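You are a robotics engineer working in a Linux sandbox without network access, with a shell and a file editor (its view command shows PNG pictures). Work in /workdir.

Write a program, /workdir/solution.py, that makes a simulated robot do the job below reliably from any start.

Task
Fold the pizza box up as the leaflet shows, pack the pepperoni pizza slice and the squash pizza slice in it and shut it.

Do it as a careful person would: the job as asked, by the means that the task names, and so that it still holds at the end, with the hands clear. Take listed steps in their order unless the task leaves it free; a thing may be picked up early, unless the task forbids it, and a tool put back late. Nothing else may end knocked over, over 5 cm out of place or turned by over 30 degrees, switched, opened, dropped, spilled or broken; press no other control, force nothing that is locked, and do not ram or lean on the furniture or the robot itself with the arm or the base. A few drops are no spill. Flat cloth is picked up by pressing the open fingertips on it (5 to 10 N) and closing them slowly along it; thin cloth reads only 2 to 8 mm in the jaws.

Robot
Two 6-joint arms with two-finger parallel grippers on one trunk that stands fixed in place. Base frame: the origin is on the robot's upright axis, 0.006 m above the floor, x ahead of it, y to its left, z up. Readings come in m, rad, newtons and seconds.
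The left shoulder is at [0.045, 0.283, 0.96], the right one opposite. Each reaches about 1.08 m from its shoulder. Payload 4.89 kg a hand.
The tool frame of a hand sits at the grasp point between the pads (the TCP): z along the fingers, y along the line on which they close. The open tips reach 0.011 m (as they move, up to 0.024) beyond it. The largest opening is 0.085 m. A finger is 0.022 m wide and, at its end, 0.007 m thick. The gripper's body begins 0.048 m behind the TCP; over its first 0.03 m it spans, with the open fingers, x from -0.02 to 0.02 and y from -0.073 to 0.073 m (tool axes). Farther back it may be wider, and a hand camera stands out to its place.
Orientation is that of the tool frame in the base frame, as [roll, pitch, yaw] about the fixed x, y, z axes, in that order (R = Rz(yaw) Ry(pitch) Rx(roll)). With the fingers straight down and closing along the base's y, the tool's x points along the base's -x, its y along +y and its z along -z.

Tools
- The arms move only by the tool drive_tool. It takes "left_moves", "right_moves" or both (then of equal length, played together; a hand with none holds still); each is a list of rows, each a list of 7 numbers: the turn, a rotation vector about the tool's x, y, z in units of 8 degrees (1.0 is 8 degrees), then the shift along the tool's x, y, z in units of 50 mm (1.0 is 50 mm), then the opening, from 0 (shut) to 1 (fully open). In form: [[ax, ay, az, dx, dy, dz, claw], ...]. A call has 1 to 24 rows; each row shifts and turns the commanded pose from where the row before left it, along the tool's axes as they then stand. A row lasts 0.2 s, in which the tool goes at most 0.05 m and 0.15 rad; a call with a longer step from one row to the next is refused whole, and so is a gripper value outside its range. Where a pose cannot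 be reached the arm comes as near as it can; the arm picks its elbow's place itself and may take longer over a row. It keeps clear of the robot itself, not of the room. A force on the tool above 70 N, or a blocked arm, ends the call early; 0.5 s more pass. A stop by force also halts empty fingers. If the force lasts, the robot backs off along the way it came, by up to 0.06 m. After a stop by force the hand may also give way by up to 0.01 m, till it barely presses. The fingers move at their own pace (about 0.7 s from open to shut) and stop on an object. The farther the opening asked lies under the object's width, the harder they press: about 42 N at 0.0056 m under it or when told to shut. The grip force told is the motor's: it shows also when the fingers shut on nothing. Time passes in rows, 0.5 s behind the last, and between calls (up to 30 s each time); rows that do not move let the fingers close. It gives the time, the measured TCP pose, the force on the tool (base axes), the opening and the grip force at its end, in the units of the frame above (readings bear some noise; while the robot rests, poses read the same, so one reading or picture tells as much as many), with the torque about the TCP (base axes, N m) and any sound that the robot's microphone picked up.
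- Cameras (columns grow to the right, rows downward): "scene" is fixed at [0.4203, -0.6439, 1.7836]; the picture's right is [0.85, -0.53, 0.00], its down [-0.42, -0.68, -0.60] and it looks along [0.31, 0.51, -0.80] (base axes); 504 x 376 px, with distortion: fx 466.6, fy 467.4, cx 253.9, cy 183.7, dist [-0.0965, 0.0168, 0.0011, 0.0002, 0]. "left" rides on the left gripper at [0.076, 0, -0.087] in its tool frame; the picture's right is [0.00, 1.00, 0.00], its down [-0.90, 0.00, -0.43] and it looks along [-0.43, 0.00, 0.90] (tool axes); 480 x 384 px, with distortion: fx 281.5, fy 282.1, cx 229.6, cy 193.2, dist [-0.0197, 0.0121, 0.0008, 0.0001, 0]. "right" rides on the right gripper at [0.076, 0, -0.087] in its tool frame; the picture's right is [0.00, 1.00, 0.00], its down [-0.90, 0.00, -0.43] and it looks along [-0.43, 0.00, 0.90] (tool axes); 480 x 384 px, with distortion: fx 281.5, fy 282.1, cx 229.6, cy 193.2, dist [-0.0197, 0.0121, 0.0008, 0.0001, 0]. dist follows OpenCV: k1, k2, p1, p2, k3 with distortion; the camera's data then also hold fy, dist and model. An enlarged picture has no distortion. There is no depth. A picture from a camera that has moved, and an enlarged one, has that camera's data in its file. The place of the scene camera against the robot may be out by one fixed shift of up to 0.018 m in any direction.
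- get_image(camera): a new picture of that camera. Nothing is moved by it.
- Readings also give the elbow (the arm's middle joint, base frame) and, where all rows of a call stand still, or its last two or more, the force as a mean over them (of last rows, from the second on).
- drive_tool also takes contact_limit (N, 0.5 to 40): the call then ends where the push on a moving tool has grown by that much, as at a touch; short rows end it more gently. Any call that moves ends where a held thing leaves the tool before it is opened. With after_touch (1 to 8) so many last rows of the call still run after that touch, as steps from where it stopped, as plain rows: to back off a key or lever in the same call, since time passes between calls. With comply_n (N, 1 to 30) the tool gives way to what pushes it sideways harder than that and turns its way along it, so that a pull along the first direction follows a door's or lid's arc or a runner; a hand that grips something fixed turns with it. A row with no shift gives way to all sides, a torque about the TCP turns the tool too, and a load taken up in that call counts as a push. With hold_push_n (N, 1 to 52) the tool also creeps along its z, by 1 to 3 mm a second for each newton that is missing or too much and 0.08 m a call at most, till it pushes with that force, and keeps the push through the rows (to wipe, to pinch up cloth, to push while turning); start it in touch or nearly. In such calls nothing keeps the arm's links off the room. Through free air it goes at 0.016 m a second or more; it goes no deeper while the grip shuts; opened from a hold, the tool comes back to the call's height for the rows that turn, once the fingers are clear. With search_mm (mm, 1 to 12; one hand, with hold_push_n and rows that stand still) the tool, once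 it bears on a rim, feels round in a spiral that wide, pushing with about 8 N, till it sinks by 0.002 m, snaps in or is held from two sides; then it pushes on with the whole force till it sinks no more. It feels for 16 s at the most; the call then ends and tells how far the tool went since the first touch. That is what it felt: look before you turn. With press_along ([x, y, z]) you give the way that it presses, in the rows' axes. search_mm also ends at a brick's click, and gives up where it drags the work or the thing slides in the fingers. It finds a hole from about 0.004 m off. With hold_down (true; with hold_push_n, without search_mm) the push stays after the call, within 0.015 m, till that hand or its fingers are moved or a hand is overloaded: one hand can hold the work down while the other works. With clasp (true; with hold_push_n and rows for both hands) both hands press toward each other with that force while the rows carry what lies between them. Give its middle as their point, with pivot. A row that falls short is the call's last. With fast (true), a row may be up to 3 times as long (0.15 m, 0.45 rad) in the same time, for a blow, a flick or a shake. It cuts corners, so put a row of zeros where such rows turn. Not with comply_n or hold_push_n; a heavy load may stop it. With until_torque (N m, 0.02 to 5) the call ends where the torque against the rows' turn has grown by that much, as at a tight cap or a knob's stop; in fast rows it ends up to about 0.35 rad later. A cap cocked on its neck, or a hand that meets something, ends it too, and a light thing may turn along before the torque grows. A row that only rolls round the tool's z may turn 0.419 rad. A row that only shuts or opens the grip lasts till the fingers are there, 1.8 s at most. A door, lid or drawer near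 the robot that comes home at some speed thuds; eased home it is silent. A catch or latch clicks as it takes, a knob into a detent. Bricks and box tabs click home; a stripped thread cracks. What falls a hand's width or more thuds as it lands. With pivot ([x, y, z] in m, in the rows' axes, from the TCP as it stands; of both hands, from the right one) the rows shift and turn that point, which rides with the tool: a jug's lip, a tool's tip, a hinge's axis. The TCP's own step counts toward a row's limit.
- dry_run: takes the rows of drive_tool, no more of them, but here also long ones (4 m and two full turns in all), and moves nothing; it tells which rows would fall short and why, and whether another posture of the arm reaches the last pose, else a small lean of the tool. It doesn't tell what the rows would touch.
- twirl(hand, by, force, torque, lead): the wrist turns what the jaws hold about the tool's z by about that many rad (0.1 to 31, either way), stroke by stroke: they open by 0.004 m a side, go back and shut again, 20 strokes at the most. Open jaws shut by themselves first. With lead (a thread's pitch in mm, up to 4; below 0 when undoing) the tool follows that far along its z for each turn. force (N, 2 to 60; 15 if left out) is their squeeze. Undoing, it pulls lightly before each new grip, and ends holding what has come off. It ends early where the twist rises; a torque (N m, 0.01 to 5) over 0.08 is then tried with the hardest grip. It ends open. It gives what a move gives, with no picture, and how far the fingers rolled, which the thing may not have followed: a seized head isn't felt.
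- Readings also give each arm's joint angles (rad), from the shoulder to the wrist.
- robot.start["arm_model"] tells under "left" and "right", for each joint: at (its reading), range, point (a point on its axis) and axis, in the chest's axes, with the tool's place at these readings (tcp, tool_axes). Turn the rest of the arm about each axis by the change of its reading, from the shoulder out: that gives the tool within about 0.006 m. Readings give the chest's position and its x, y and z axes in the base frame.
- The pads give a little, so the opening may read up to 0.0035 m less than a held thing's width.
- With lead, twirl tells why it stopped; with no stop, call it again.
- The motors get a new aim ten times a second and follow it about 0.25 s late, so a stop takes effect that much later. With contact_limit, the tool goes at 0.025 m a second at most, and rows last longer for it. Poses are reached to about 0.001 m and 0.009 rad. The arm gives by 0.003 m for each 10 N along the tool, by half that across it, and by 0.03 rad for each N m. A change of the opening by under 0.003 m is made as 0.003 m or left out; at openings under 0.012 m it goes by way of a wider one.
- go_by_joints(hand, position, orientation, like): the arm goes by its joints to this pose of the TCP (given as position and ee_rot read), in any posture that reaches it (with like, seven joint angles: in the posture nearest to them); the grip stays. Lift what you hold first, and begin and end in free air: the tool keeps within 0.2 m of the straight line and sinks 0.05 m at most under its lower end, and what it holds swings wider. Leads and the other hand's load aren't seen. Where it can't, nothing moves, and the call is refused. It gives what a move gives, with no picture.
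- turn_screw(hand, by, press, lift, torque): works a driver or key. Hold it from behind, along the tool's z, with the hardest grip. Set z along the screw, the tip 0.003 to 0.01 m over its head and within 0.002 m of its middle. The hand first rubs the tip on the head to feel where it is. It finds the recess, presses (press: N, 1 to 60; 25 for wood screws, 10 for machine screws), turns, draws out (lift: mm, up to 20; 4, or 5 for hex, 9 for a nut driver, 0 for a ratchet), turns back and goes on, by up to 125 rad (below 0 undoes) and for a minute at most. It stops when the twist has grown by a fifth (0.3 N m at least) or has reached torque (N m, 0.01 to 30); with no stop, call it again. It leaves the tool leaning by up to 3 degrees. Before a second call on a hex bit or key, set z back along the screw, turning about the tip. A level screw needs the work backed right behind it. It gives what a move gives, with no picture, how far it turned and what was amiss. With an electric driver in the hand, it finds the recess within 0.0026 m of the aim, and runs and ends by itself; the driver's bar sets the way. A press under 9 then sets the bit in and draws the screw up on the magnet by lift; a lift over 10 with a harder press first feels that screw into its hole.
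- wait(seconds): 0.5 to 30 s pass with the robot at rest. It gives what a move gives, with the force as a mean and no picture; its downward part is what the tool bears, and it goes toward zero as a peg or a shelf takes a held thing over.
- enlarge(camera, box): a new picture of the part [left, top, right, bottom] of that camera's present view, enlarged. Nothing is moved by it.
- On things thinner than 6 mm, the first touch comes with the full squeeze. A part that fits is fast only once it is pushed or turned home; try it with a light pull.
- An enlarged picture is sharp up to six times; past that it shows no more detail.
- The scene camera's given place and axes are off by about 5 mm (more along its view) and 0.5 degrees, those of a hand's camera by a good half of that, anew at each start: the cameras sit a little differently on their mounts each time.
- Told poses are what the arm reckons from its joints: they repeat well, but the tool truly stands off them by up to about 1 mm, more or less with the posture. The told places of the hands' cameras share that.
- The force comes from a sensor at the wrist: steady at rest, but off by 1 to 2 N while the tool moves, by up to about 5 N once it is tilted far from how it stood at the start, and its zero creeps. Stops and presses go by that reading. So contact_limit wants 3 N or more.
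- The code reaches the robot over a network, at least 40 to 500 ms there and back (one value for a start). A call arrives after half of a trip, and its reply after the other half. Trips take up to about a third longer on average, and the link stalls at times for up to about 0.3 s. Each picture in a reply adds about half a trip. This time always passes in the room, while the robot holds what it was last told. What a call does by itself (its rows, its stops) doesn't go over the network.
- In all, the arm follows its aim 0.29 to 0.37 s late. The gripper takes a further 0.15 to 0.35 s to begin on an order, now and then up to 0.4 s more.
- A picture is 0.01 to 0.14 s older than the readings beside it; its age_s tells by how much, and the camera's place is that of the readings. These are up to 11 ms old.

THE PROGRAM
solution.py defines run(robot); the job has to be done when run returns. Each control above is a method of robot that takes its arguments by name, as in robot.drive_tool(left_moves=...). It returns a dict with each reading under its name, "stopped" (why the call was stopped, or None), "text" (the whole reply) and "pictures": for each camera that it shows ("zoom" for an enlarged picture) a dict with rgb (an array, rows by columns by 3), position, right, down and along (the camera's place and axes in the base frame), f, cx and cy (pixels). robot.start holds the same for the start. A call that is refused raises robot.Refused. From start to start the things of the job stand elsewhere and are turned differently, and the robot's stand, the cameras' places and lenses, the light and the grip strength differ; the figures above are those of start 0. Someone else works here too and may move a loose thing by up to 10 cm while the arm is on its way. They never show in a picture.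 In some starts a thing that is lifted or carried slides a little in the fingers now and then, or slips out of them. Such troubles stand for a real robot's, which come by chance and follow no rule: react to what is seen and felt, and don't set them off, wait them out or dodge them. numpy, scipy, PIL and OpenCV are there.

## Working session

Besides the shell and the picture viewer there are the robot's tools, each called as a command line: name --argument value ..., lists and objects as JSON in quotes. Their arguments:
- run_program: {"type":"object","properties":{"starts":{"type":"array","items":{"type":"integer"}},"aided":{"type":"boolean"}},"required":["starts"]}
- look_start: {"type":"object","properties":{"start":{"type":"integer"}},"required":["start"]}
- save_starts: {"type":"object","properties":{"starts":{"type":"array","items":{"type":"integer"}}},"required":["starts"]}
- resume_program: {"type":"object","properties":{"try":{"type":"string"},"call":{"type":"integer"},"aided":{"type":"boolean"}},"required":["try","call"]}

Start 0 reads:
clock: 0.0
left_position: [0.6274, 0.2232, 1.0729]
left_ee_rot: [-3.142, 0.0, -3.141]
left_contact_force: [0.0, 0.0, 0.0]
left_wrist_torque: [0.0, 0.0, 0.0]
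left_opening: 0.0853
left_grasp_force: 0.1
left_joint angles: [0.108, 0.232, 0.0, 1.489, 1.721, 1.571, 0.11]
left_elbow: [0.1562, 0.402, 1.3741]
right_position: [0.385, -0.6386, 1.0487]
right_ee_rot: [-3.14, 0.002, 3.141]
right_contact_force: [0.0, 0.0, 0.0]
right_wrist_torque: [0.0, 0.0, 0.0]
right_opening: 0.0853
right_grasp_force: 0.1
right_joint angles: [-0.941, -0.278, 0.0, 2.049, 1.773, 1.571, -0.941]
right_elbow: [-0.0029, -0.3219, 1.369]
chest position: [0.0001, 0.0, 0.9599]
chest axes: [[1.0, 0.0, 0.0], [0.0, 1.0, 0.0], [0.0, 0.0, 1.0]]
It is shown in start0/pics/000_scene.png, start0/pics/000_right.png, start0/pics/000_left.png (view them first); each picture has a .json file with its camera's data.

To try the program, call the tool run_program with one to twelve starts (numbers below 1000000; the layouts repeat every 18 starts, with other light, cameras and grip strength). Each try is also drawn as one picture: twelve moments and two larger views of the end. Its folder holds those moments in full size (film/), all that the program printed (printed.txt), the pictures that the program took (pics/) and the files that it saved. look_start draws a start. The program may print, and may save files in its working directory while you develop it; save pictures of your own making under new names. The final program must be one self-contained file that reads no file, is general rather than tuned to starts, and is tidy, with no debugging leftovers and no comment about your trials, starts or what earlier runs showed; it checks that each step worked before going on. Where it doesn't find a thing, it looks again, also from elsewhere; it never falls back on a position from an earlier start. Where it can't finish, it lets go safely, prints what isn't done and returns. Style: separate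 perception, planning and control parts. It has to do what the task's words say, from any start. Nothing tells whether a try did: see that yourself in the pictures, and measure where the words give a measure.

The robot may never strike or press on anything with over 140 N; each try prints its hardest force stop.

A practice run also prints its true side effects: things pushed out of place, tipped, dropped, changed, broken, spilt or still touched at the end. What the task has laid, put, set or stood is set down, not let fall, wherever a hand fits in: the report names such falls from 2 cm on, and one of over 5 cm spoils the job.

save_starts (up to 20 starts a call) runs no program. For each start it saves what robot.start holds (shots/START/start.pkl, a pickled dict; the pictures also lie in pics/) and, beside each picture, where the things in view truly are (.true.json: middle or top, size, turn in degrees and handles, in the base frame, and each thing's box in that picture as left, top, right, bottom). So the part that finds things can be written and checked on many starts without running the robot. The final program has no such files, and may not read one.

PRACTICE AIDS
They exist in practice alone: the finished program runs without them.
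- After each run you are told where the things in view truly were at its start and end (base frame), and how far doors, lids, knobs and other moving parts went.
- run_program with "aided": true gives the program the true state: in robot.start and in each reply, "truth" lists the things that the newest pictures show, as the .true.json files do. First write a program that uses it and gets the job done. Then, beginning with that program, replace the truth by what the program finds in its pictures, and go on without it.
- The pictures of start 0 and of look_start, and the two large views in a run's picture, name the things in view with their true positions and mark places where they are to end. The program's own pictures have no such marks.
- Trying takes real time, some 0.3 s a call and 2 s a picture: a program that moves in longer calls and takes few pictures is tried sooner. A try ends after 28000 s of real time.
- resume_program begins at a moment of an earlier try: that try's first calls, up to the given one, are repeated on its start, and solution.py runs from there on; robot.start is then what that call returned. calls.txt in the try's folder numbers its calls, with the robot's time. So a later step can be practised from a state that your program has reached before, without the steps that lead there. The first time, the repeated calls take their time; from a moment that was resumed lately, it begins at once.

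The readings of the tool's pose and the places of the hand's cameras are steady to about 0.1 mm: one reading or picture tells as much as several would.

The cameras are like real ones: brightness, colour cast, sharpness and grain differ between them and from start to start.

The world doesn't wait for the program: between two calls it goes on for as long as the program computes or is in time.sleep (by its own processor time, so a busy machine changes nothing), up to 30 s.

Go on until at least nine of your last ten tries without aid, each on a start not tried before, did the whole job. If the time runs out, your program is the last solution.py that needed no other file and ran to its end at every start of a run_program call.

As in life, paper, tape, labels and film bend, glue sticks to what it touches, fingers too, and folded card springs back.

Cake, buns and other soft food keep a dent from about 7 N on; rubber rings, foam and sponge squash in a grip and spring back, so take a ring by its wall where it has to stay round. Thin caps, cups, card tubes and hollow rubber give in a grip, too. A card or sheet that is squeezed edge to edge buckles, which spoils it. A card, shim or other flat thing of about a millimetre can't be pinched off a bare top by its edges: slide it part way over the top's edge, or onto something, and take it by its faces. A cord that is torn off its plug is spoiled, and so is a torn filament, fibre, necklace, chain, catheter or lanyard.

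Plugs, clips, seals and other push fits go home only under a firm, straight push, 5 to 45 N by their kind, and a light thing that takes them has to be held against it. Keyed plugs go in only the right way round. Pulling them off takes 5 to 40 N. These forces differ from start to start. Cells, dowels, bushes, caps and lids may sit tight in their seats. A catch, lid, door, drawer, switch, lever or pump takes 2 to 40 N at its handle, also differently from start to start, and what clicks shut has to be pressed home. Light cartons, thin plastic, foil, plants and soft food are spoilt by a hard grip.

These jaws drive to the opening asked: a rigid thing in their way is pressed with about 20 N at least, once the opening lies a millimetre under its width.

```bash
cd /workdir; ls -laR . | head -60; cat start0/pics/*.json; nproc; free -g; python3 -c "import cv2, scipy, numpy; print(cv2.__version__, scipy.__version__, numpy.__version__)"; pip list 2>/dev/null
```

```text
.:
total 16
drwxr-xr-x  4 agent agent 4096 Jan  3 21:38 .
drwxr-xr-x 22 root  root  4096 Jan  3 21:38 ..
drwxr-xr-x  2 agent agent 4096 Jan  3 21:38 pics
drwxr-xr-x  3 agent agent 4096 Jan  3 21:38 start0

./pics:
total 8
drwxr-xr-x 2 agent agent 4096 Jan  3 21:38 .
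drwxr-xr-x 4 agent agent 4096 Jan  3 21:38 ..

./start0:
total 12
drwxr-xr-x 3 agent agent 4096 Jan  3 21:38 .
drwxr-xr-x 4 agent agent 4096 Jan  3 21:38 ..
drwxr-xr-x 2 agent agent 4096 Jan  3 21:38 pics

./start0/pics:
total 808
drwxr-xr-x 2 agent agent   4096 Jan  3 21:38 .
drwxr-xr-x 3 agent agent   4096 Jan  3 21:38 ..
-rw-r--r-- 1 agent agent    269 Jan  1  1970 000_left.json
-rw-r--r-- 1 agent agent 239733 Jan  1  1970 000_left.png
-rw-r--r-- 1 agent agent    275 Jan  1  1970 000_right.json
-rw-r--r-- 1 agent agent 266243 Jan  1  1970 000_right.png
-rw-r--r-- 1 agent agent    277 Jan  1  1970 000_scene.json
-rw-r--r-- 1 agent agent 290950 Jan  1  1970 000_scene.png
{"position": [0.5518, 0.2223, 1.1597], "right": [0.0003, 1.0, -0.0007], "down": [0.903, 0.0, 0.4296], "along": [0.4296, -0.0006, -0.903], "f": 281.5, "cx": 229.6, "cy": 193.2, "fy": 282.1, "dist": [-0.0197, 0.0121, 0.0008, 0.0001, 0], "model": "radial", "age_s": 0.033}{"position": [0.3082, -0.6389, 1.1348], "right": [0.0012, 1.0, -0.0027], "down": [0.9028, 0.0001, 0.4301], "along": [0.4301, -0.0029, -0.9028], "f": 281.5, "cx": 229.6, "cy": 193.2, "fy": 282.1, "dist": [-0.0197, 0.0121, 0.0008, 0.0001, 0], "model": "radial", "age_s": 0.041}{"position": [0.4203, -0.6439, 1.7836], "right": [0.8498, -0.5271, 0.0], "down": [-0.4231, -0.6821, -0.5965], "along": [0.3144, 0.5069, -0.8026], "f": 466.6, "cx": 253.9, "cy": 183.7, "fy": 467.4, "dist": [-0.0965, 0.0168, 0.0011, 0.0002, 0], "model": "radial", "age_s": 0.087}2
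               total        used        free      shared  buff/cache   available
Mem:               3           0           3           0           0           3
Swap:              0           0           0
4.12.0 1.16.1 2.3.5
```

View /workdir/start0/pics/000_scene.png

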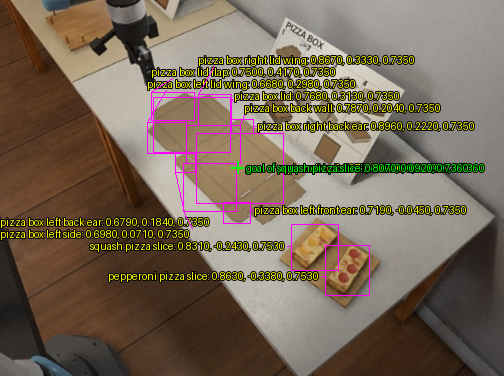

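View /workdir/start0/pics/000_right.png

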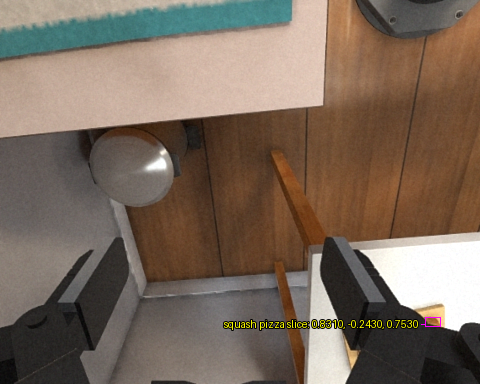

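View /workdir/start0/pics/000_left.png

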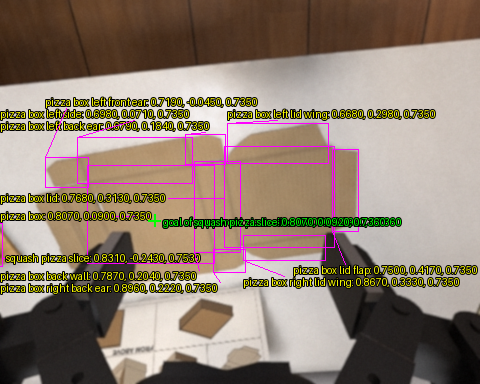

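save_starts --starts '[0,1,2,3,4,5,6,7,8,9,10,11,12,13,14,15,16,17]'

```text
shots/0: start.pkl, pics/000_scene.true.json, pics/000_right.true.json, pics/000_left.true.json
shots/1: start.pkl, pics/000_scene.true.json, pics/000_right.true.json, pics/000_left.true.json
shots/2: start.pkl, pics/000_scene.true.json, pics/000_right.true.json, pics/000_left.true.json
shots/3: start.pkl, pics/000_scene.true.json, pics/000_right.true.json, pics/000_left.true.json
shots/4: start.pkl, pics/000_scene.true.json, pics/000_right.true.json, pics/000_left.true.json
shots/5: start.pkl, pics/000_scene.true.json, pics/000_right.true.json, pics/000_left.true.json
shots/6: start.pkl, pics/000_scene.true.json, pics/000_right.true.json, pics/000_left.true.json
shots/7: start.pkl, pics/000_scene.true.json, pics/000_right.true.json, pics/000_left.true.json
shots/8: start.pkl, pics/000_scene.true.json, pics/000_right.true.json, pics/000_left.true.json
shots/9: start.pkl, pics/000_scene.true.json, pics/000_right.true.json, pics/000_left.true.json
shots/10: start.pkl, pics/000_scene.true.json, pics/000_right.true.json, pics/000_left.true.json
shots/11: start.pkl, pics/000_scene.true.json, pics/000_right.true.json, pics/000_left.true.json
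shots/12: start.pkl, pics/000_scene.true.json, pics/000_right.true.json, pics/000_left.true.json
shots/13: start.pkl, pics/000_scene.true.json, pics/000_right.true.json, pics/000_left.true.json
shots/14: start.pkl, pics/000_scene.true.json, pics/000_right.true.json, pics/000_left.true.json
shots/15: start.pkl, pics/000_scene.true.json, pics/000_right.true.json, pics/000_left.true.json
shots/16: start.pkl, pics/000_scene.true.json, pics/000_right.true.json, pics/000_left.true.json
shots/17: start.pkl, pics/000_scene.true.json, pics/000_right.true.json, pics/000_left.true.json
```

```bash
cd /workdir; ls -R shots/0; cat shots/0/pics/000_scene.true.json; python3 -c "
import pickle
s=pickle.load(open('shots/0/start.pkl','rb'))
for k,v in s.items():
    if k=='pictures':
        for c,p in v.items(): print(c,{a:(b if a!='rgb' else b.shape) for a,b in p.items()})
    else: print(k,v)
"
```

```text
shots/0:
pics
start.pkl

shots/0/pics:
000_left.json
000_left.png
000_left.true.json
000_right.json
000_right.png
000_right.true.json
000_scene.json
000_scene.png
000_scene.true.json
{"time_s": 0.0, "things": [{"name": "pizza box", "centre": [0.807, 0.09, 0.735], "size": [0.173, 0.183, 0.003], "yaw": 10.0, "tilt": 0, "foot_top_z": [0.733, 0.736], "box": [196, 133, 283, 203]}, {"name": "pepperoni pizza slice", "centre": [0.863, -0.338, 0.753], "size": [0.125, 0.054, 0.02], "yaw": 22.0, "tilt": 0, "foot_top_z": [0.743, 0.763], "box": [325, 245, 369, 295]}, {"name": "pizza box inside", "top": [0.807, 0.092, 0.736], "size": [0.146, 0.146], "yaw": 10.0}, {"name": "squash pizza slice", "centre": [0.831, -0.243, 0.753], "size": [0.125, 0.054, 0.02], "yaw": 15.0, "tilt": 0, "foot_top_z": [0.743, 0.763], "box": [291, 224, 338, 270]}, {"name": "pizza box left back ear", "centre": [0.679, 0.184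, 0.735], "handles": [[0.685, 0.206, 0.735]], "moves": "turns", "axis": [0.98, 0.17, 0.0], "pivot": [0.683, 0.157, 0.735], "now": 0.0, "shut_open": [90.0, 0.0], "box": [175, 153, 195, 172]}, {"name": "pizza box left lid wing", "centre": [0.668, 0.298, 0.735], "handles": [[0.654, 0.307, 0.735]], "moves": "turns", "axis": [-0.17, 0.98, 0.0], "pivot": [0.687, 0.299, 0.735], "now": 0.0, "shut_open": [90.0, 0.0], "box": [147, 122, 186, 153]}, {"name": "pizza box back wall", "centre": [0.787, 0.204, 0.735], "moves": "turns", "axis": [0.98, 0.17, 0.0], "pivot": [0.792, 0.18, 0.735], "now": -0.0, "shut_open": [90.0, 0.0], "box": [186, 125, 240, 163]}, {"name": "pizza box lid", "centre": [0.768, 0.313, 0.735], "moves": "turns", "axis": [0.98, 0.17, 0.0], "pivot": [0.783, 0.227, 0.735], "now": 0.0, "shut_open": [90.0, 0.0], "box": [153, 97, 230, 152]}, {"name": "pizza box left side", "centre": [0.698, 0.071, 0.735], "moves": "turns", "axis": [-0.17, 0.98, 0.0], "pivot": [0.722, 0.075, 0.735], "now": 0.0, "shut_open": [90.0, 0.0], "box": [183, 163, 236, 211]}, {"name": "pizza box lid flap", "centre": [0.75, 0.417, 0.735], "handles": [[0.748, 0.429, 0.735]], "moves": "turns", "axis": [0.98, 0.17, 0.0], "pivot": [0.753, 0.398, 0.735], "now": 0.0, "shut_open": [90.0, 0.0], "box": [151, 92, 194, 120]}, {"name": "pizza box right lid wing", "centre": [0.867, 0.333, 0.735], "handles": [[0.878, 0.346, 0.735]], "moves": "turns", "axis": [0.17, -0.98, 0.0], "pivot": [0.849, 0.327, 0.735], "now": 0.0, "shut_open": [90.0, 0.0], "box": [198, 94, 231, 125]}, {"name": "pizza box right back ear", "centre": [0.896, 0.222, 0.735], "handles": [[0.889, 0.242, 0.735]], "moves": "turns", "axis": [0.98, 0.17, 0.0], "pivot": [0.902, 0.196, 0.735], "now": 0.0, "shut_open": [90.0, 0.0], "box": [231, 119, 253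, 133]}, {"name": "pizza box left front ear", "centre": [0.719, -0.045, 0.735], "handles": [[0.733, -0.066, 0.735]], "moves": "turns", "axis": [-0.98, -0.17, 0.0], "pivot": [0.713, -0.016, 0.735], "now": -0.0, "shut_open": [90.0, 0.0], "box": [223, 202, 250, 223]}]}stopped None
text clock: 0.0
left_position: [0.6274, 0.2232, 1.0729]
left_ee_rot: [-3.142, 0.0, -3.141]
left_contact_force: [0.0, 0.0, 0.0]
left_wrist_torque: [0.0, 0.0, 0.0]
left_opening: 0.0853
left_grasp_force: 0.1
left_joint angles: [0.108, 0.232, 0.0, 1.489, 1.721, 1.571, 0.11]
left_elbow: [0.1562, 0.402, 1.3741]
right_position: [0.385, -0.6386, 1.0487]
right_ee_rot: [-3.14, 0.002, 3.141]
right_contact_force: [0.0, 0.0, 0.0]
right_wrist_torque: [0.0, 0.0, 0.0]
right_opening: 0.0853
right_grasp_force: 0.1
right_joint angles: [-0.941, -0.278, 0.0, 2.049, 1.773, 1.571, -0.941]
right_elbow: [-0.0029, -0.3219, 1.369]
chest position: [0.0001, 0.0, 0.9599]
chest axes: [[1.0, 0.0, 0.0], [0.0, 1.0, 0.0], [0.0, 0.0, 1.0]]
clock 0.0
left_position [0.6274, 0.2232, 1.0729]
left_ee_rot [-3.142, 0.0, -3.141]
left_contact_force [0.0, 0.0, 0.0]
left_wrist_torque [0.0, 0.0, 0.0]
left_opening 0.0853
left_grasp_force 0.1
left_joint angles [0.108, 0.232, 0.0, 1.489, 1.721, 1.571, 0.11]
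left_elbow [0.1562, 0.402, 1.3741]
right_position [0.385, -0.6386, 1.0487]
right_ee_rot [-3.14, 0.002, 3.141]
right_contact_force [0.0, 0.0, 0.0]
right_wrist_torque [0.0, 0.0, 0.0]
right_opening 0.0853
right_grasp_force 0.1
right_joint angles [-0.941, -0.278, 0.0, 2.049, 1.773, 1.571, -0.941]
right_elbow [-0.0029, -0.3219, 1.369]
chest position [0.0001, 0.0, 0.9599]
chest axes [[1.0, 0.0, 0.0], [0.0, 1.0, 0.0], [0.0, 0.0, 1.0]]
scene {'position': array([ 0.4203, -0.6439,  1.7836]), 'right': array([ 0.8498, -0.5271,  0.    ]), 'down': array([-0.4231, -0.6821, -0.5965]), 'along': array([ 0.3144,  0.5069, -0.8026]), 'f': 466.6, 'cx': 253.9, 'cy': 183.7, 'fy': 467.4, 'dist': array([-0.0965,  0.0168,  0.0011,  0.0002,  0.    ]), 'model': 'radial', 'age_s': 0.087, 'rgb': (376, 504, 3)}
right {'position': array([ 0.3082, -0.6389,  1.1348]), 'right': array([ 0.0012,  1.    , -0.0027]), 'down': array([9.028e-01, 1.000e-04, 4.301e-01]), 'along': array([ 0.4301, -0.0029, -0.9028]), 'f': 281.5, 'cx': 229.6, 'cy': 193.2, 'fy': 282.1, 'dist': array([-0.0197,  0.0121,  0.0008,  0.0001,  0.    ]), 'model': 'radial', 'age_s': 0.041, 'rgb': (384, 480, 3)}
left {'position': array([0.5518, 0.2223, 1.1597]), 'right': array([ 3.e-04,  1.e+00, -7.e-04]), 'down': array([0.903 , 0.    , 0.4296]), 'along': array([ 4.296e-01, -6.000e-04, -9.030e-01]), 'f': 281.5, 'cx': 229.6, 'cy': 193.2, 'fy': 282.1, 'dist': array([-0.0197,  0.0121,  0.0008,  0.0001,  0.    ]), 'model': 'radial', 'age_s': 0.033, 'rgb': (384, 480, 3)}
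arm_model {'left': {'at': [0.10891, 0.23213, 0.0, 1.48877, 1.72159, 1.5708, 0.10926], 'range': [[-2.96706, 2.96706], [-1.65806, 1.95477], [0.0, 0.0], [0.03491, 2.86234], [-1.15192, 4.76475], [-2.96706, 2.96706], [-3.05433, 3.05433]], 'point': [[0.06, 0.42, 0.0], [0.045, 0.2828, 0.0], [0.045, 0.2828, 0.0], [0.1564, 0.4024, 0.4136], [0.5417, 0.3603, 0.355], [0.5279, 0.234, 0.355], [0.6274, 0.2231, 0.255]], 'axis': [[0.0, 0.0, -1.0], [0.1087, 0.9941, 0.0], [0.0, 0.0, 0.0], [0.1087, 0.9941, 0.0], [-0.1087, -0.9941, 0.0], [0.9941, -0.1087, 0.0006], [-0.0006, 0.0, 1.0]], 'slides': [False, False, False, False, False, False, False], 'tcp': [0.6275, 0.2231, 0.113], 'tool_axes': [[-1.0, -0.0002, -0.0006], [-0.0002, 1.0, 0.0], [0.0006, 0.0, -1.0]]}, 'right': {'at': [-0.94073, -0.27751, 0.0, 2.04919, 1.77413, 1.5708, -0.94003], 'range': [[-2.96706, 2.96706], [-1.65806, 1.95477], [0.0, 0.0], [0.03491, 2.86234], [-1.15192, 4.76475], [-2.96706, 2.96706], [-3.05433, 3.05433]], 'point': [[0.06, -0.42, 0.0], [0.1715, -0.3387, 0.0], [0.1715, -0.3387, 0.0], [-0.0029, -0.3218, 0.4087], [0.2234, -0.6322, 0.3305], [0.326, -0.5573, 0.3305], [0.3851, -0.6383, 0.2307]], 'axis': [[0.0, 0.0, 1.0], [0.808, 0.5892, 0.0], [0.0, 0.0, 0.0], [0.808, 0.5892, 0.0], [-0.808, -0.5892, 0.0], [-0.5892, 0.808, -0.0023], [0.0014, -0.0018, -1.0]], 'slides': [False, False, False, False, False, False, False], 'tcp': [0.3853, -0.6386, 0.0887], 'tool_axes': [[-1.0, 0.0007, -0.0014], [0.0007, 1.0, -0.0018], [0.0014, -0.0018, -1.0]]}}
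```

```bash
cd /workdir; mkdir -p v; python3 -c "
import cv2, numpy as np
for j in range(2):
    ims=[cv2.imread(f'shots/{i}/pics/000_scene.png') for i in range(9*j,9*j+9)]
    print([i.shape for i in ims])
    ims=[cv2.resize(i,(504,376)) for i in ims]
    cv2.imwrite(f'v/m{j}.png',np.vstack([np.hstack(ims[3*r:3*r+3]) for r in range(3)]))
"
```

```text
[(376, 504, 3), (376, 504, 3), (376, 504, 3), (376, 504, 3), (376, 504, 3), (376, 504, 3), (376, 504, 3), (376, 504, 3), (376, 504, 3)]
[(376, 504, 3), (376, 504, 3), (376, 504, 3), (376, 504, 3), (376, 504, 3), (376, 504, 3), (376, 504, 3), (376, 504, 3), (376, 504, 3)]
```

View /workdir/v/m0.png

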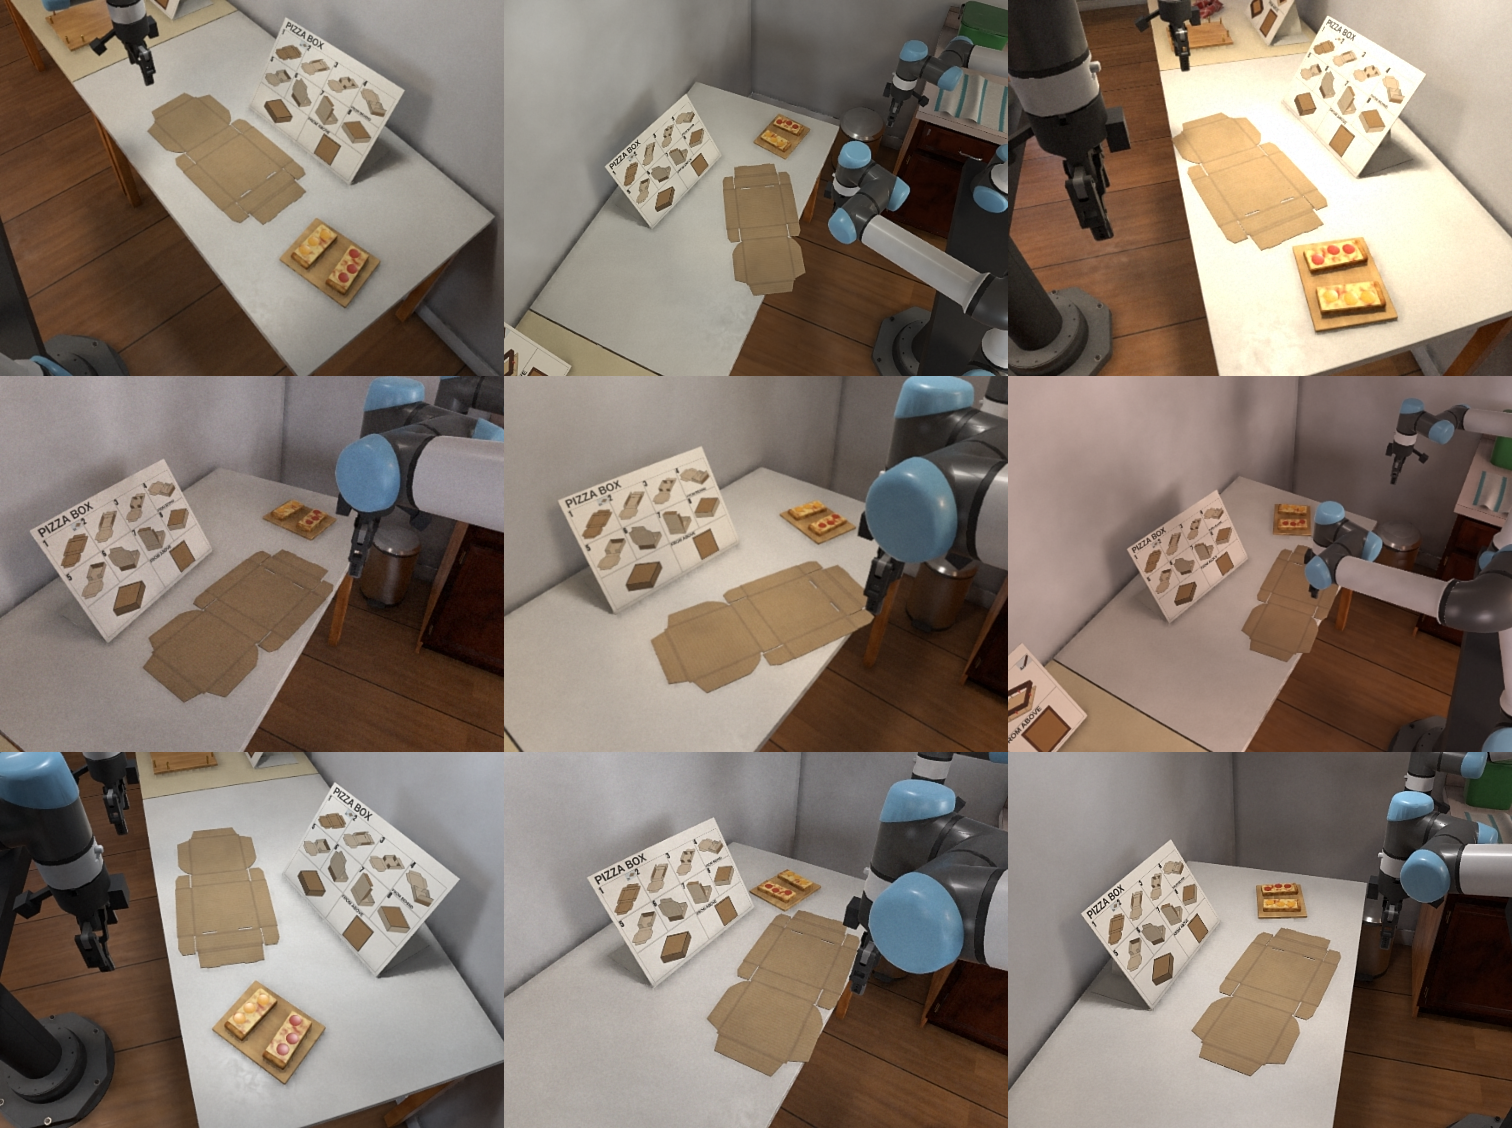

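View /workdir/v/m1.png

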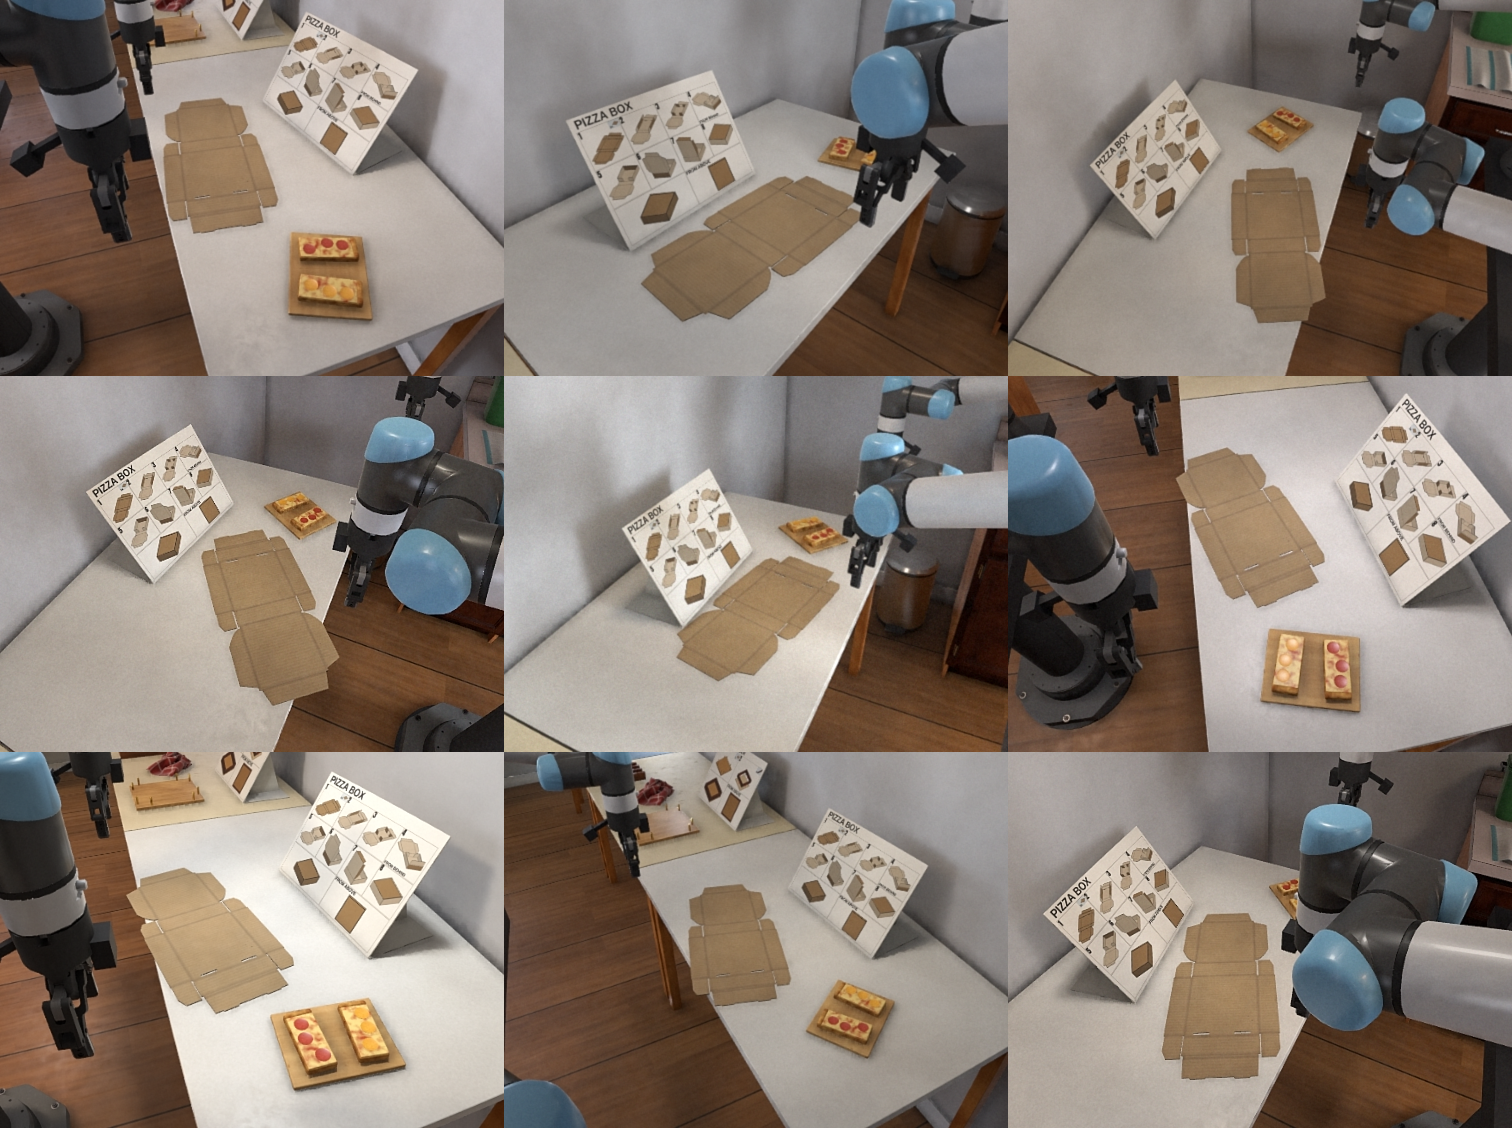

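```bash
cd /workdir; python3 -c "
import json,pickle
for i in range(18):
    th={}
    for c in ['scene','left','right']:
        for t in json.load(open(f'shots/{i}/pics/000_{c}.true.json'))['things']: th[t['name']]=t
    s=pickle.load(open(f'shots/{i}/start.pkl','rb'))
    print(i, 'L',s['left_position'],'R',s['right_position'], s['chest position'], s['pictures']['scene']['position'])
    for n in ['pizza box','pizza box inside','pepperoni pizza slice','squash pizza slice']:
        t=th.get(n)
        if t: print('   ',n,t.get('centre',t.get('top')),t['size'],t['yaw'],t.get('foot_top_z'))
    print('    ',[n.replace('pizza box ','') for n in th])
"
```

```text
0 L [0.6274, 0.2232, 1.0729] R [0.385, -0.6386, 1.0487] [0.0001, 0.0, 0.9599] [ 0.4203 -0.6439  1.7836]
    pizza box [0.807, 0.09, 0.735] [0.173, 0.183, 0.003] 10.0 [0.733, 0.736]
    pizza box inside [0.807, 0.092, 0.736] [0.146, 0.146] 10.0 None
    pepperoni pizza slice [0.863, -0.338, 0.753] [0.125, 0.054, 0.02] 22.0 [0.743, 0.763]
    squash pizza slice [0.831, -0.243, 0.753] [0.125, 0.054, 0.02] 15.0 [0.743, 0.763]
     ['pizza box', 'pepperoni pizza slice', 'inside', 'squash pizza slice', 'left back ear', 'left lid wing', 'back wall', 'lid', 'left side', 'lid flap', 'right lid wing', 'right back ear', 'left front ear']
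1 L [0.5537, 0.0826, 1.0517] R [0.5004, -0.3878, 1.0525] [0.0001, 0.0001, 0.9601] [0.4908 0.8689 2.222 ]
    pizza box [0.854, -0.034, 0.749] [0.173, 0.183, 0.003] 30.0 [0.747, 0.75]
    pizza box inside [0.853, -0.033, 0.75] [0.146, 0.146] 30.0 None
    pepperoni pizza slice [0.896, -0.441, 0.767] [0.125, 0.054, 0.02] -7.0 [0.757, 0.777]
    squash pizza slice [0.915, -0.342, 0.767] [0.125, 0.054, 0.02] -14.0 [0.757, 0.777]
     ['pizza box', 'pepperoni pizza slice', 'inside', 'squash pizza slice', 'left lid wing', 'left back ear', 'lid', 'lid flap', 'back wall', 'left side', 'right lid wing']
2 L [0.6433, 0.0664, 0.9979] R [0.4577, -0.4944, 1.0814] [-0.0, -0.0001, 0.96] [ 0.5292 -0.8719  1.4206]
    pizza box [0.754, -0.165, 0.744] [0.173, 0.183, 0.003] 10.0 [0.742, 0.745]
    pizza box inside [0.753, -0.163, 0.745] [0.146, 0.146] 10.0 None
    pepperoni pizza slice [0.842, -0.444, 0.762] [0.125, 0.054, 0.02] 175.0 [0.752, 0.772]
    squash pizza slice [0.826, -0.542, 0.762] [0.125, 0.054, 0.02] 168.0 [0.752, 0.772]
     ['pizza box', 'pepperoni pizza slice', 'inside', 'squash pizza slice', 'left lid wing', 'lid', 'lid flap', 'left back ear', 'back wall', 'right lid wing', 'right back ear', 'left side', 'right side', 'left front ear', 'front wall']
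3 L [0.5596, -0.0337, 1.0171] R [0.4556, -0.407, 1.0049] [-0.0002, 0.0001, 0.96] [0.5431 0.5265 1.4225]
    pizza box [0.782, -0.147, 0.739] [0.173, 0.183, 0.003] -16.0 [0.737, 0.74]
    pizza box inside [0.782, -0.145, 0.74] [0.146, 0.146] -16.0 None
    pepperoni pizza slice [0.764, -0.524, 0.757] [0.125, 0.054, 0.02] -103.0 [0.747, 0.767]
    squash pizza slice [0.86, -0.552, 0.757] [0.125, 0.054, 0.02] -110.0 [0.747, 0.767]
     ['pizza box', 'pepperoni pizza slice', 'inside', 'squash pizza slice', 'left side', 'left back ear', 'left front ear', 'left lid wing', 'back wall', 'inner wall', 'front wall', 'lid', 'wall top']
4 L [0.5515, 0.1009, 1.0379] R [0.5057, -0.3889, 1.025] [-0.0, -0.0001, 0.9601] [0.468  0.541  1.4313]
    pizza box [0.779, -0.059, 0.734] [0.173, 0.183, 0.003] -27.0 [0.732, 0.735]
    pizza box inside [0.78, -0.057, 0.735] [0.146, 0.146] -27.0 None
    pepperoni pizza slice [0.869, -0.412, 0.752] [0.125, 0.054, 0.02] -108.0 [0.742, 0.762]
    squash pizza slice [0.962, -0.449, 0.752] [0.125, 0.054, 0.02] -115.0 [0.742, 0.762]
     ['pizza box', 'pepperoni pizza slice', 'inside', 'squash pizza slice', 'left side', 'left back ear', 'left front ear', 'inner wall', 'left lid wing', 'wall top', 'back wall', 'front wall']
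5 L [0.642, 0.0773, 0.9655] R [0.5541, -0.513, 1.0335] [-0.0, 0.0, 0.96] [0.3931 1.0235 2.0149]
    pizza box [0.759, -0.118, 0.734] [0.173, 0.183, 0.003] 3.0 [0.733, 0.736]
    pizza box inside [0.759, -0.116, 0.736] [0.146, 0.146] 3.0 None
    pepperoni pizza slice [0.913, -0.395, 0.752] [0.125, 0.054, 0.02] -154.0 [0.743, 0.762]
    squash pizza slice [0.95, -0.488, 0.752] [0.125, 0.054, 0.02] -161.0 [0.743, 0.762]
     ['pizza box', 'pepperoni pizza slice', 'inside', 'squash pizza slice', 'left lid wing', 'left back ear', 'lid', 'back wall', 'lid flap', 'left side', 'right lid wing', 'right back ear', 'right side', 'left front ear', 'front wall', 'wall top']
6 L [0.549, 0.1127, 1.0506] R [0.5473, -0.2432, 1.0734] [0.0002, -0.0002, 0.96] [ 0.6942 -0.6205  1.5412]
    pizza box [0.752, 0.1, 0.734] [0.173, 0.183, 0.003] -1.0 [0.733, 0.736]
    pizza box inside [0.752, 0.102, 0.736] [0.146, 0.146] -1.0 None
    pepperoni pizza slice [0.839, -0.316, 0.752] [0.125, 0.054, 0.02] 46.0 [0.743, 0.762]
    squash pizza slice [0.771, -0.242, 0.752] [0.125, 0.054, 0.02] 39.0 [0.743, 0.762]
     ['pizza box', 'pepperoni pizza slice', 'inside', 'squash pizza slice', 'left side', 'left back ear', 'left front ear', 'back wall', 'front wall', 'left lid wing', 'wall top', 'inner wall', 'serving board', 'lid', 'right side']
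7 L [0.5471, 0.1205, 0.9874] R [0.5899, -0.345, 1.0436] [-0.0, 0.0, 0.96] [0.4921 0.5483 1.3959]
    pizza box [0.744, -0.084, 0.75] [0.173, 0.183, 0.003] 6.0 [0.748, 0.751]
    pizza box inside [0.744, -0.082, 0.751] [0.146, 0.146] 6.0 None
    pepperoni pizza slice [0.945, -0.298, 0.768] [0.125, 0.054, 0.02] 172.0 [0.758, 0.778]
    squash pizza slice [0.925, -0.396, 0.768] [0.125, 0.054, 0.02] 165.0 [0.758, 0.778]
     ['pizza box', 'pepperoni pizza slice', 'inside', 'squash pizza slice', 'left lid wing', 'left back ear', 'lid', 'back wall', 'lid flap', 'left front ear', 'left side', 'inner wall', 'wall top', 'right lid wing', 'front wall', 'right back ear']
8 L [0.5532, 0.0917, 1.0108] R [0.5315, -0.4089, 1.0148] [0.0001, -0.0001, 0.96] [0.5613 0.9405 1.6005]
    pizza box [0.808, -0.02, 0.736] [0.173, 0.183, 0.003] -6.0 [0.734, 0.737]
    pizza box inside [0.808, -0.019, 0.737] [0.146, 0.146] -6.0 None
    pepperoni pizza slice [0.927, -0.413, 0.754] [0.125, 0.054, 0.02] 24.0 [0.744, 0.764]
    squash pizza slice [0.893, -0.319, 0.754] [0.125, 0.054, 0.02] 17.0 [0.744, 0.764]
     ['pizza box', 'pepperoni pizza slice', 'inside', 'squash pizza slice', 'left back ear', 'left side', 'left lid wing', 'left front ear', 'back wall', 'lid', 'front wall', 'inner wall', 'wall top']
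9 L [0.6423, 0.074, 0.9804] R [0.5931, -0.4139, 1.0695] [-0.0001, -0.0, 0.9601] [ 0.6786 -0.7906  1.4433]
    pizza box [0.777, -0.021, 0.745] [0.173, 0.183, 0.003] -3.0 [0.743, 0.746]
    pizza box inside [0.777, -0.019, 0.746] [0.146, 0.146] -3.0 None
    pepperoni pizza slice [0.956, -0.338, 0.763] [0.125, 0.054, 0.02] 164.0 [0.753, 0.773]
    squash pizza slice [0.923, -0.433, 0.763] [0.125, 0.054, 0.02] 157.0 [0.753, 0.773]
     ['pizza box', 'pepperoni pizza slice', 'inside', 'squash pizza slice', 'left back ear', 'left side', 'back wall', 'left lid wing', 'lid', 'left front ear', 'front wall', 'right back ear', 'right side', 'wall top', 'right lid wing', 'lid flap']
10 L [0.5254, 0.1956, 0.9814] R [0.5751, -0.2504, 1.0508] [-0.0, -0.0001, 0.9601] [0.3048 0.6875 1.3473]
    pizza box [0.81, 0.094, 0.747] [0.173, 0.183, 0.003] 1.0 [0.745, 0.748]
    pizza box inside [0.81, 0.095, 0.748] [0.146, 0.146] 1.0 None
    pepperoni pizza slice [0.902, -0.273, 0.765] [0.125, 0.054, 0.02] 112.0 [0.755, 0.775]
    squash pizza slice [0.807, -0.305, 0.765] [0.125, 0.054, 0.02] 105.0 [0.755, 0.775]
     ['pizza box', 'pepperoni pizza slice', 'inside', 'squash pizza slice', 'left back ear', 'left side', 'left lid wing', 'back wall', 'left front ear', 'lid', 'serving board', 'inner wall', 'front wall', 'lid flap', 'wall top']
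11 L [0.55, 0.1084, 1.0394] R [0.6592, -0.4157, 1.0319] [-0.0001, -0.0002, 0.96] [0.6098 0.7624 1.8228]
    pizza box [0.82, -0.015, 0.745] [0.173, 0.183, 0.003] 21.0 [0.743, 0.746]
    pizza box inside [0.82, -0.014, 0.746] [0.146, 0.146] 21.0 None
    pepperoni pizza slice [0.89, -0.448, 0.763] [0.125, 0.054, 0.02] -21.0 [0.753, 0.773]
    squash pizza slice [0.933, -0.358, 0.763] [0.125, 0.054, 0.02] -28.0 [0.753, 0.773]
     ['pizza box', 'pepperoni pizza slice', 'inside', 'squash pizza slice', 'left lid wing', 'left back ear', 'lid', 'back wall', 'left side', 'serving board', 'lid flap', 'left front ear', 'right lid wing', 'inner wall', 'right back ear', 'wall top']
12 L [0.6202, 0.0751, 0.997] R [0.5519, -0.411, 1.0776] [-0.0002, -0.0002, 0.9599] [0.67   0.5184 1.4767]
    pizza box [0.864, -0.084, 0.738] [0.173, 0.183, 0.003] 35.0 [0.736, 0.739]
    pizza box inside [0.863, -0.083, 0.739] [0.146, 0.146] 35.0 None
    pepperoni pizza slice [0.77, -0.372, 0.756] [0.125, 0.054, 0.02] -124.0 [0.746, 0.766]
    squash pizza slice [0.849, -0.434, 0.756] [0.125, 0.054, 0.02] -131.0 [0.746, 0.766]
     ['pizza box', 'pepperoni pizza slice', 'inside', 'squash pizza slice', 'left lid wing', 'lid', 'lid flap', 'left back ear', 'back wall', 'right lid wing', 'right back ear', 'left side', 'serving board', 'right side']
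13 L [0.5346, 0.1677, 0.9903] R [0.6619, -0.3322, 1.0011] [0.0003, -0.0, 0.96] [0.3119 0.9841 1.5579]
    pizza box [0.807, 0.05, 0.742] [0.173, 0.183, 0.003] -3.0 [0.74, 0.743]
    pizza box inside [0.808, 0.052, 0.743] [0.146, 0.146] -3.0 None
    pepperoni pizza slice [0.829, -0.285, 0.76] [0.125, 0.054, 0.02] -115.0 [0.75, 0.77]
    squash pizza slice [0.916, -0.334, 0.76] [0.125, 0.054, 0.02] -122.0 [0.75, 0.77]
     ['pizza box', 'pepperoni pizza slice', 'inside', 'squash pizza slice', 'left back ear', 'left side', 'left lid wing', 'serving board', 'inner wall', 'left front ear', 'back wall', 'wall top', 'lid', 'front wall', 'lid flap', 'right front ear']
14 L [0.5595, 0.0376, 1.0362] R [0.5366, -0.4068, 1.0661] [0.0, -0.0001, 0.9599] [ 0.6881 -0.6535  1.5492]
    pizza box [0.754, -0.02, 0.734] [0.173, 0.183, 0.003] 15.0 [0.733, 0.736]
    pizza box inside [0.753, -0.019, 0.736] [0.146, 0.146] 15.0 None
    pepperoni pizza slice [0.866, -0.403, 0.753] [0.125, 0.054, 0.02] 78.0 [0.743, 0.762]
    squash pizza slice [0.77, -0.376, 0.753] [0.125, 0.054, 0.02] 71.0 [0.743, 0.762]
     ['pizza box', 'pepperoni pizza slice', 'inside', 'squash pizza slice', 'left back ear', 'left side', 'left lid wing', 'back wall', 'lid', 'left front ear', 'front wall', 'lid flap', 'right back ear', 'right lid wing', 'right side', 'wall top']
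15 L [0.5492, 0.114, 1.0133] R [0.5452, -0.3806, 0.9883] [-0.0002, 0.0001, 0.9598] [ 0.6722 -0.7389  1.3763]
    pizza box [0.741, 0.014, 0.743] [0.173, 0.183, 0.003] 16.0 [0.742, 0.745]
    pizza box inside [0.74, 0.015, 0.745] [0.146, 0.146] 16.0 None
    pepperoni pizza slice [0.863, -0.304, 0.762] [0.125, 0.054, 0.02] -86.0 [0.752, 0.771]
    squash pizza slice [0.963, -0.305, 0.762] [0.125, 0.054, 0.02] -93.0 [0.752, 0.771]
     ['pizza box', 'pepperoni pizza slice', 'inside', 'squash pizza slice', 'left back ear', 'left lid wing', 'left side', 'back wall', 'lid', 'lid flap', 'left front ear', 'right back ear', 'right lid wing', 'right side', 'front wall', 'inner wall']
16 L [0.5628, 0.2029, 1.0516] R [0.3931, -0.6153, 1.0321] [0.0001, -0.0001, 0.96] [ 0.4876 -0.8481  1.6331]
    pizza box [0.799, 0.129, 0.744] [0.173, 0.183, 0.003] -12.0 [0.742, 0.745]
    pizza box inside [0.799, 0.13, 0.745] [0.146, 0.146] -12.0 None
    pepperoni pizza slice [0.949, -0.234, 0.762] [0.125, 0.054, 0.02] -47.0 [0.752, 0.772]
    squash pizza slice [1.027, -0.172, 0.762] [0.125, 0.054, 0.02] -54.0 [0.752, 0.772]
     ['pizza box', 'pepperoni pizza slice', 'inside', 'squash pizza slice', 'left side', 'left back ear', 'left front ear', 'left lid wing', 'back wall', 'front wall', 'wall top', 'inner wall', 'lid']
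17 L [0.532, 0.1757, 1.0067] R [0.6302, -0.3358, 1.0717] [-0.0001, -0.0, 0.96] [0.4336 0.5364 1.4611]
    pizza box [0.77, 0.101, 0.744] [0.173, 0.183, 0.003] -152.0 [0.742, 0.745]
    pizza box inside [0.77, 0.1, 0.745] [0.146, 0.146] -152.0 None
    pepperoni pizza slice [0.788, -0.427, 0.762] [0.125, 0.054, 0.02] 52.0 [0.752, 0.772]
    squash pizza slice [0.713, -0.361, 0.762] [0.125, 0.054, 0.02] 45.0 [0.752, 0.772]
     ['pizza box', 'pepperoni pizza slice', 'inside', 'squash pizza slice', 'right front ear', 'inner wall', 'wall top', 'front wall', 'right side', 'serving board', 'left front ear', 'right back ear', 'right lid wing', 'left side', 'back wall']
```

```bash
cd /workdir; cat > solution.py <<'E'
import numpy as np, json
def run(robot):
    print(json.dumps(robot.start.get('truth')))
    for b in ([270,10,460,210],[300,20,384,83],[360,40,444,103],[280,60,364,123],[340,85,424,148],[370,70,454,133],[120,110,300,270],[160,195,244,268],[220,190,304,260],[130,110,240,180]):
        r=robot.enlarge(camera='scene',box=b)
        print({k:(v if k!='rgb' else v.shape) for k,v in r['pictures']['zoom'].items()})
    print(r['text'])
    print([a for a in dir(robot)])
E
```

```text
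(no output)
```

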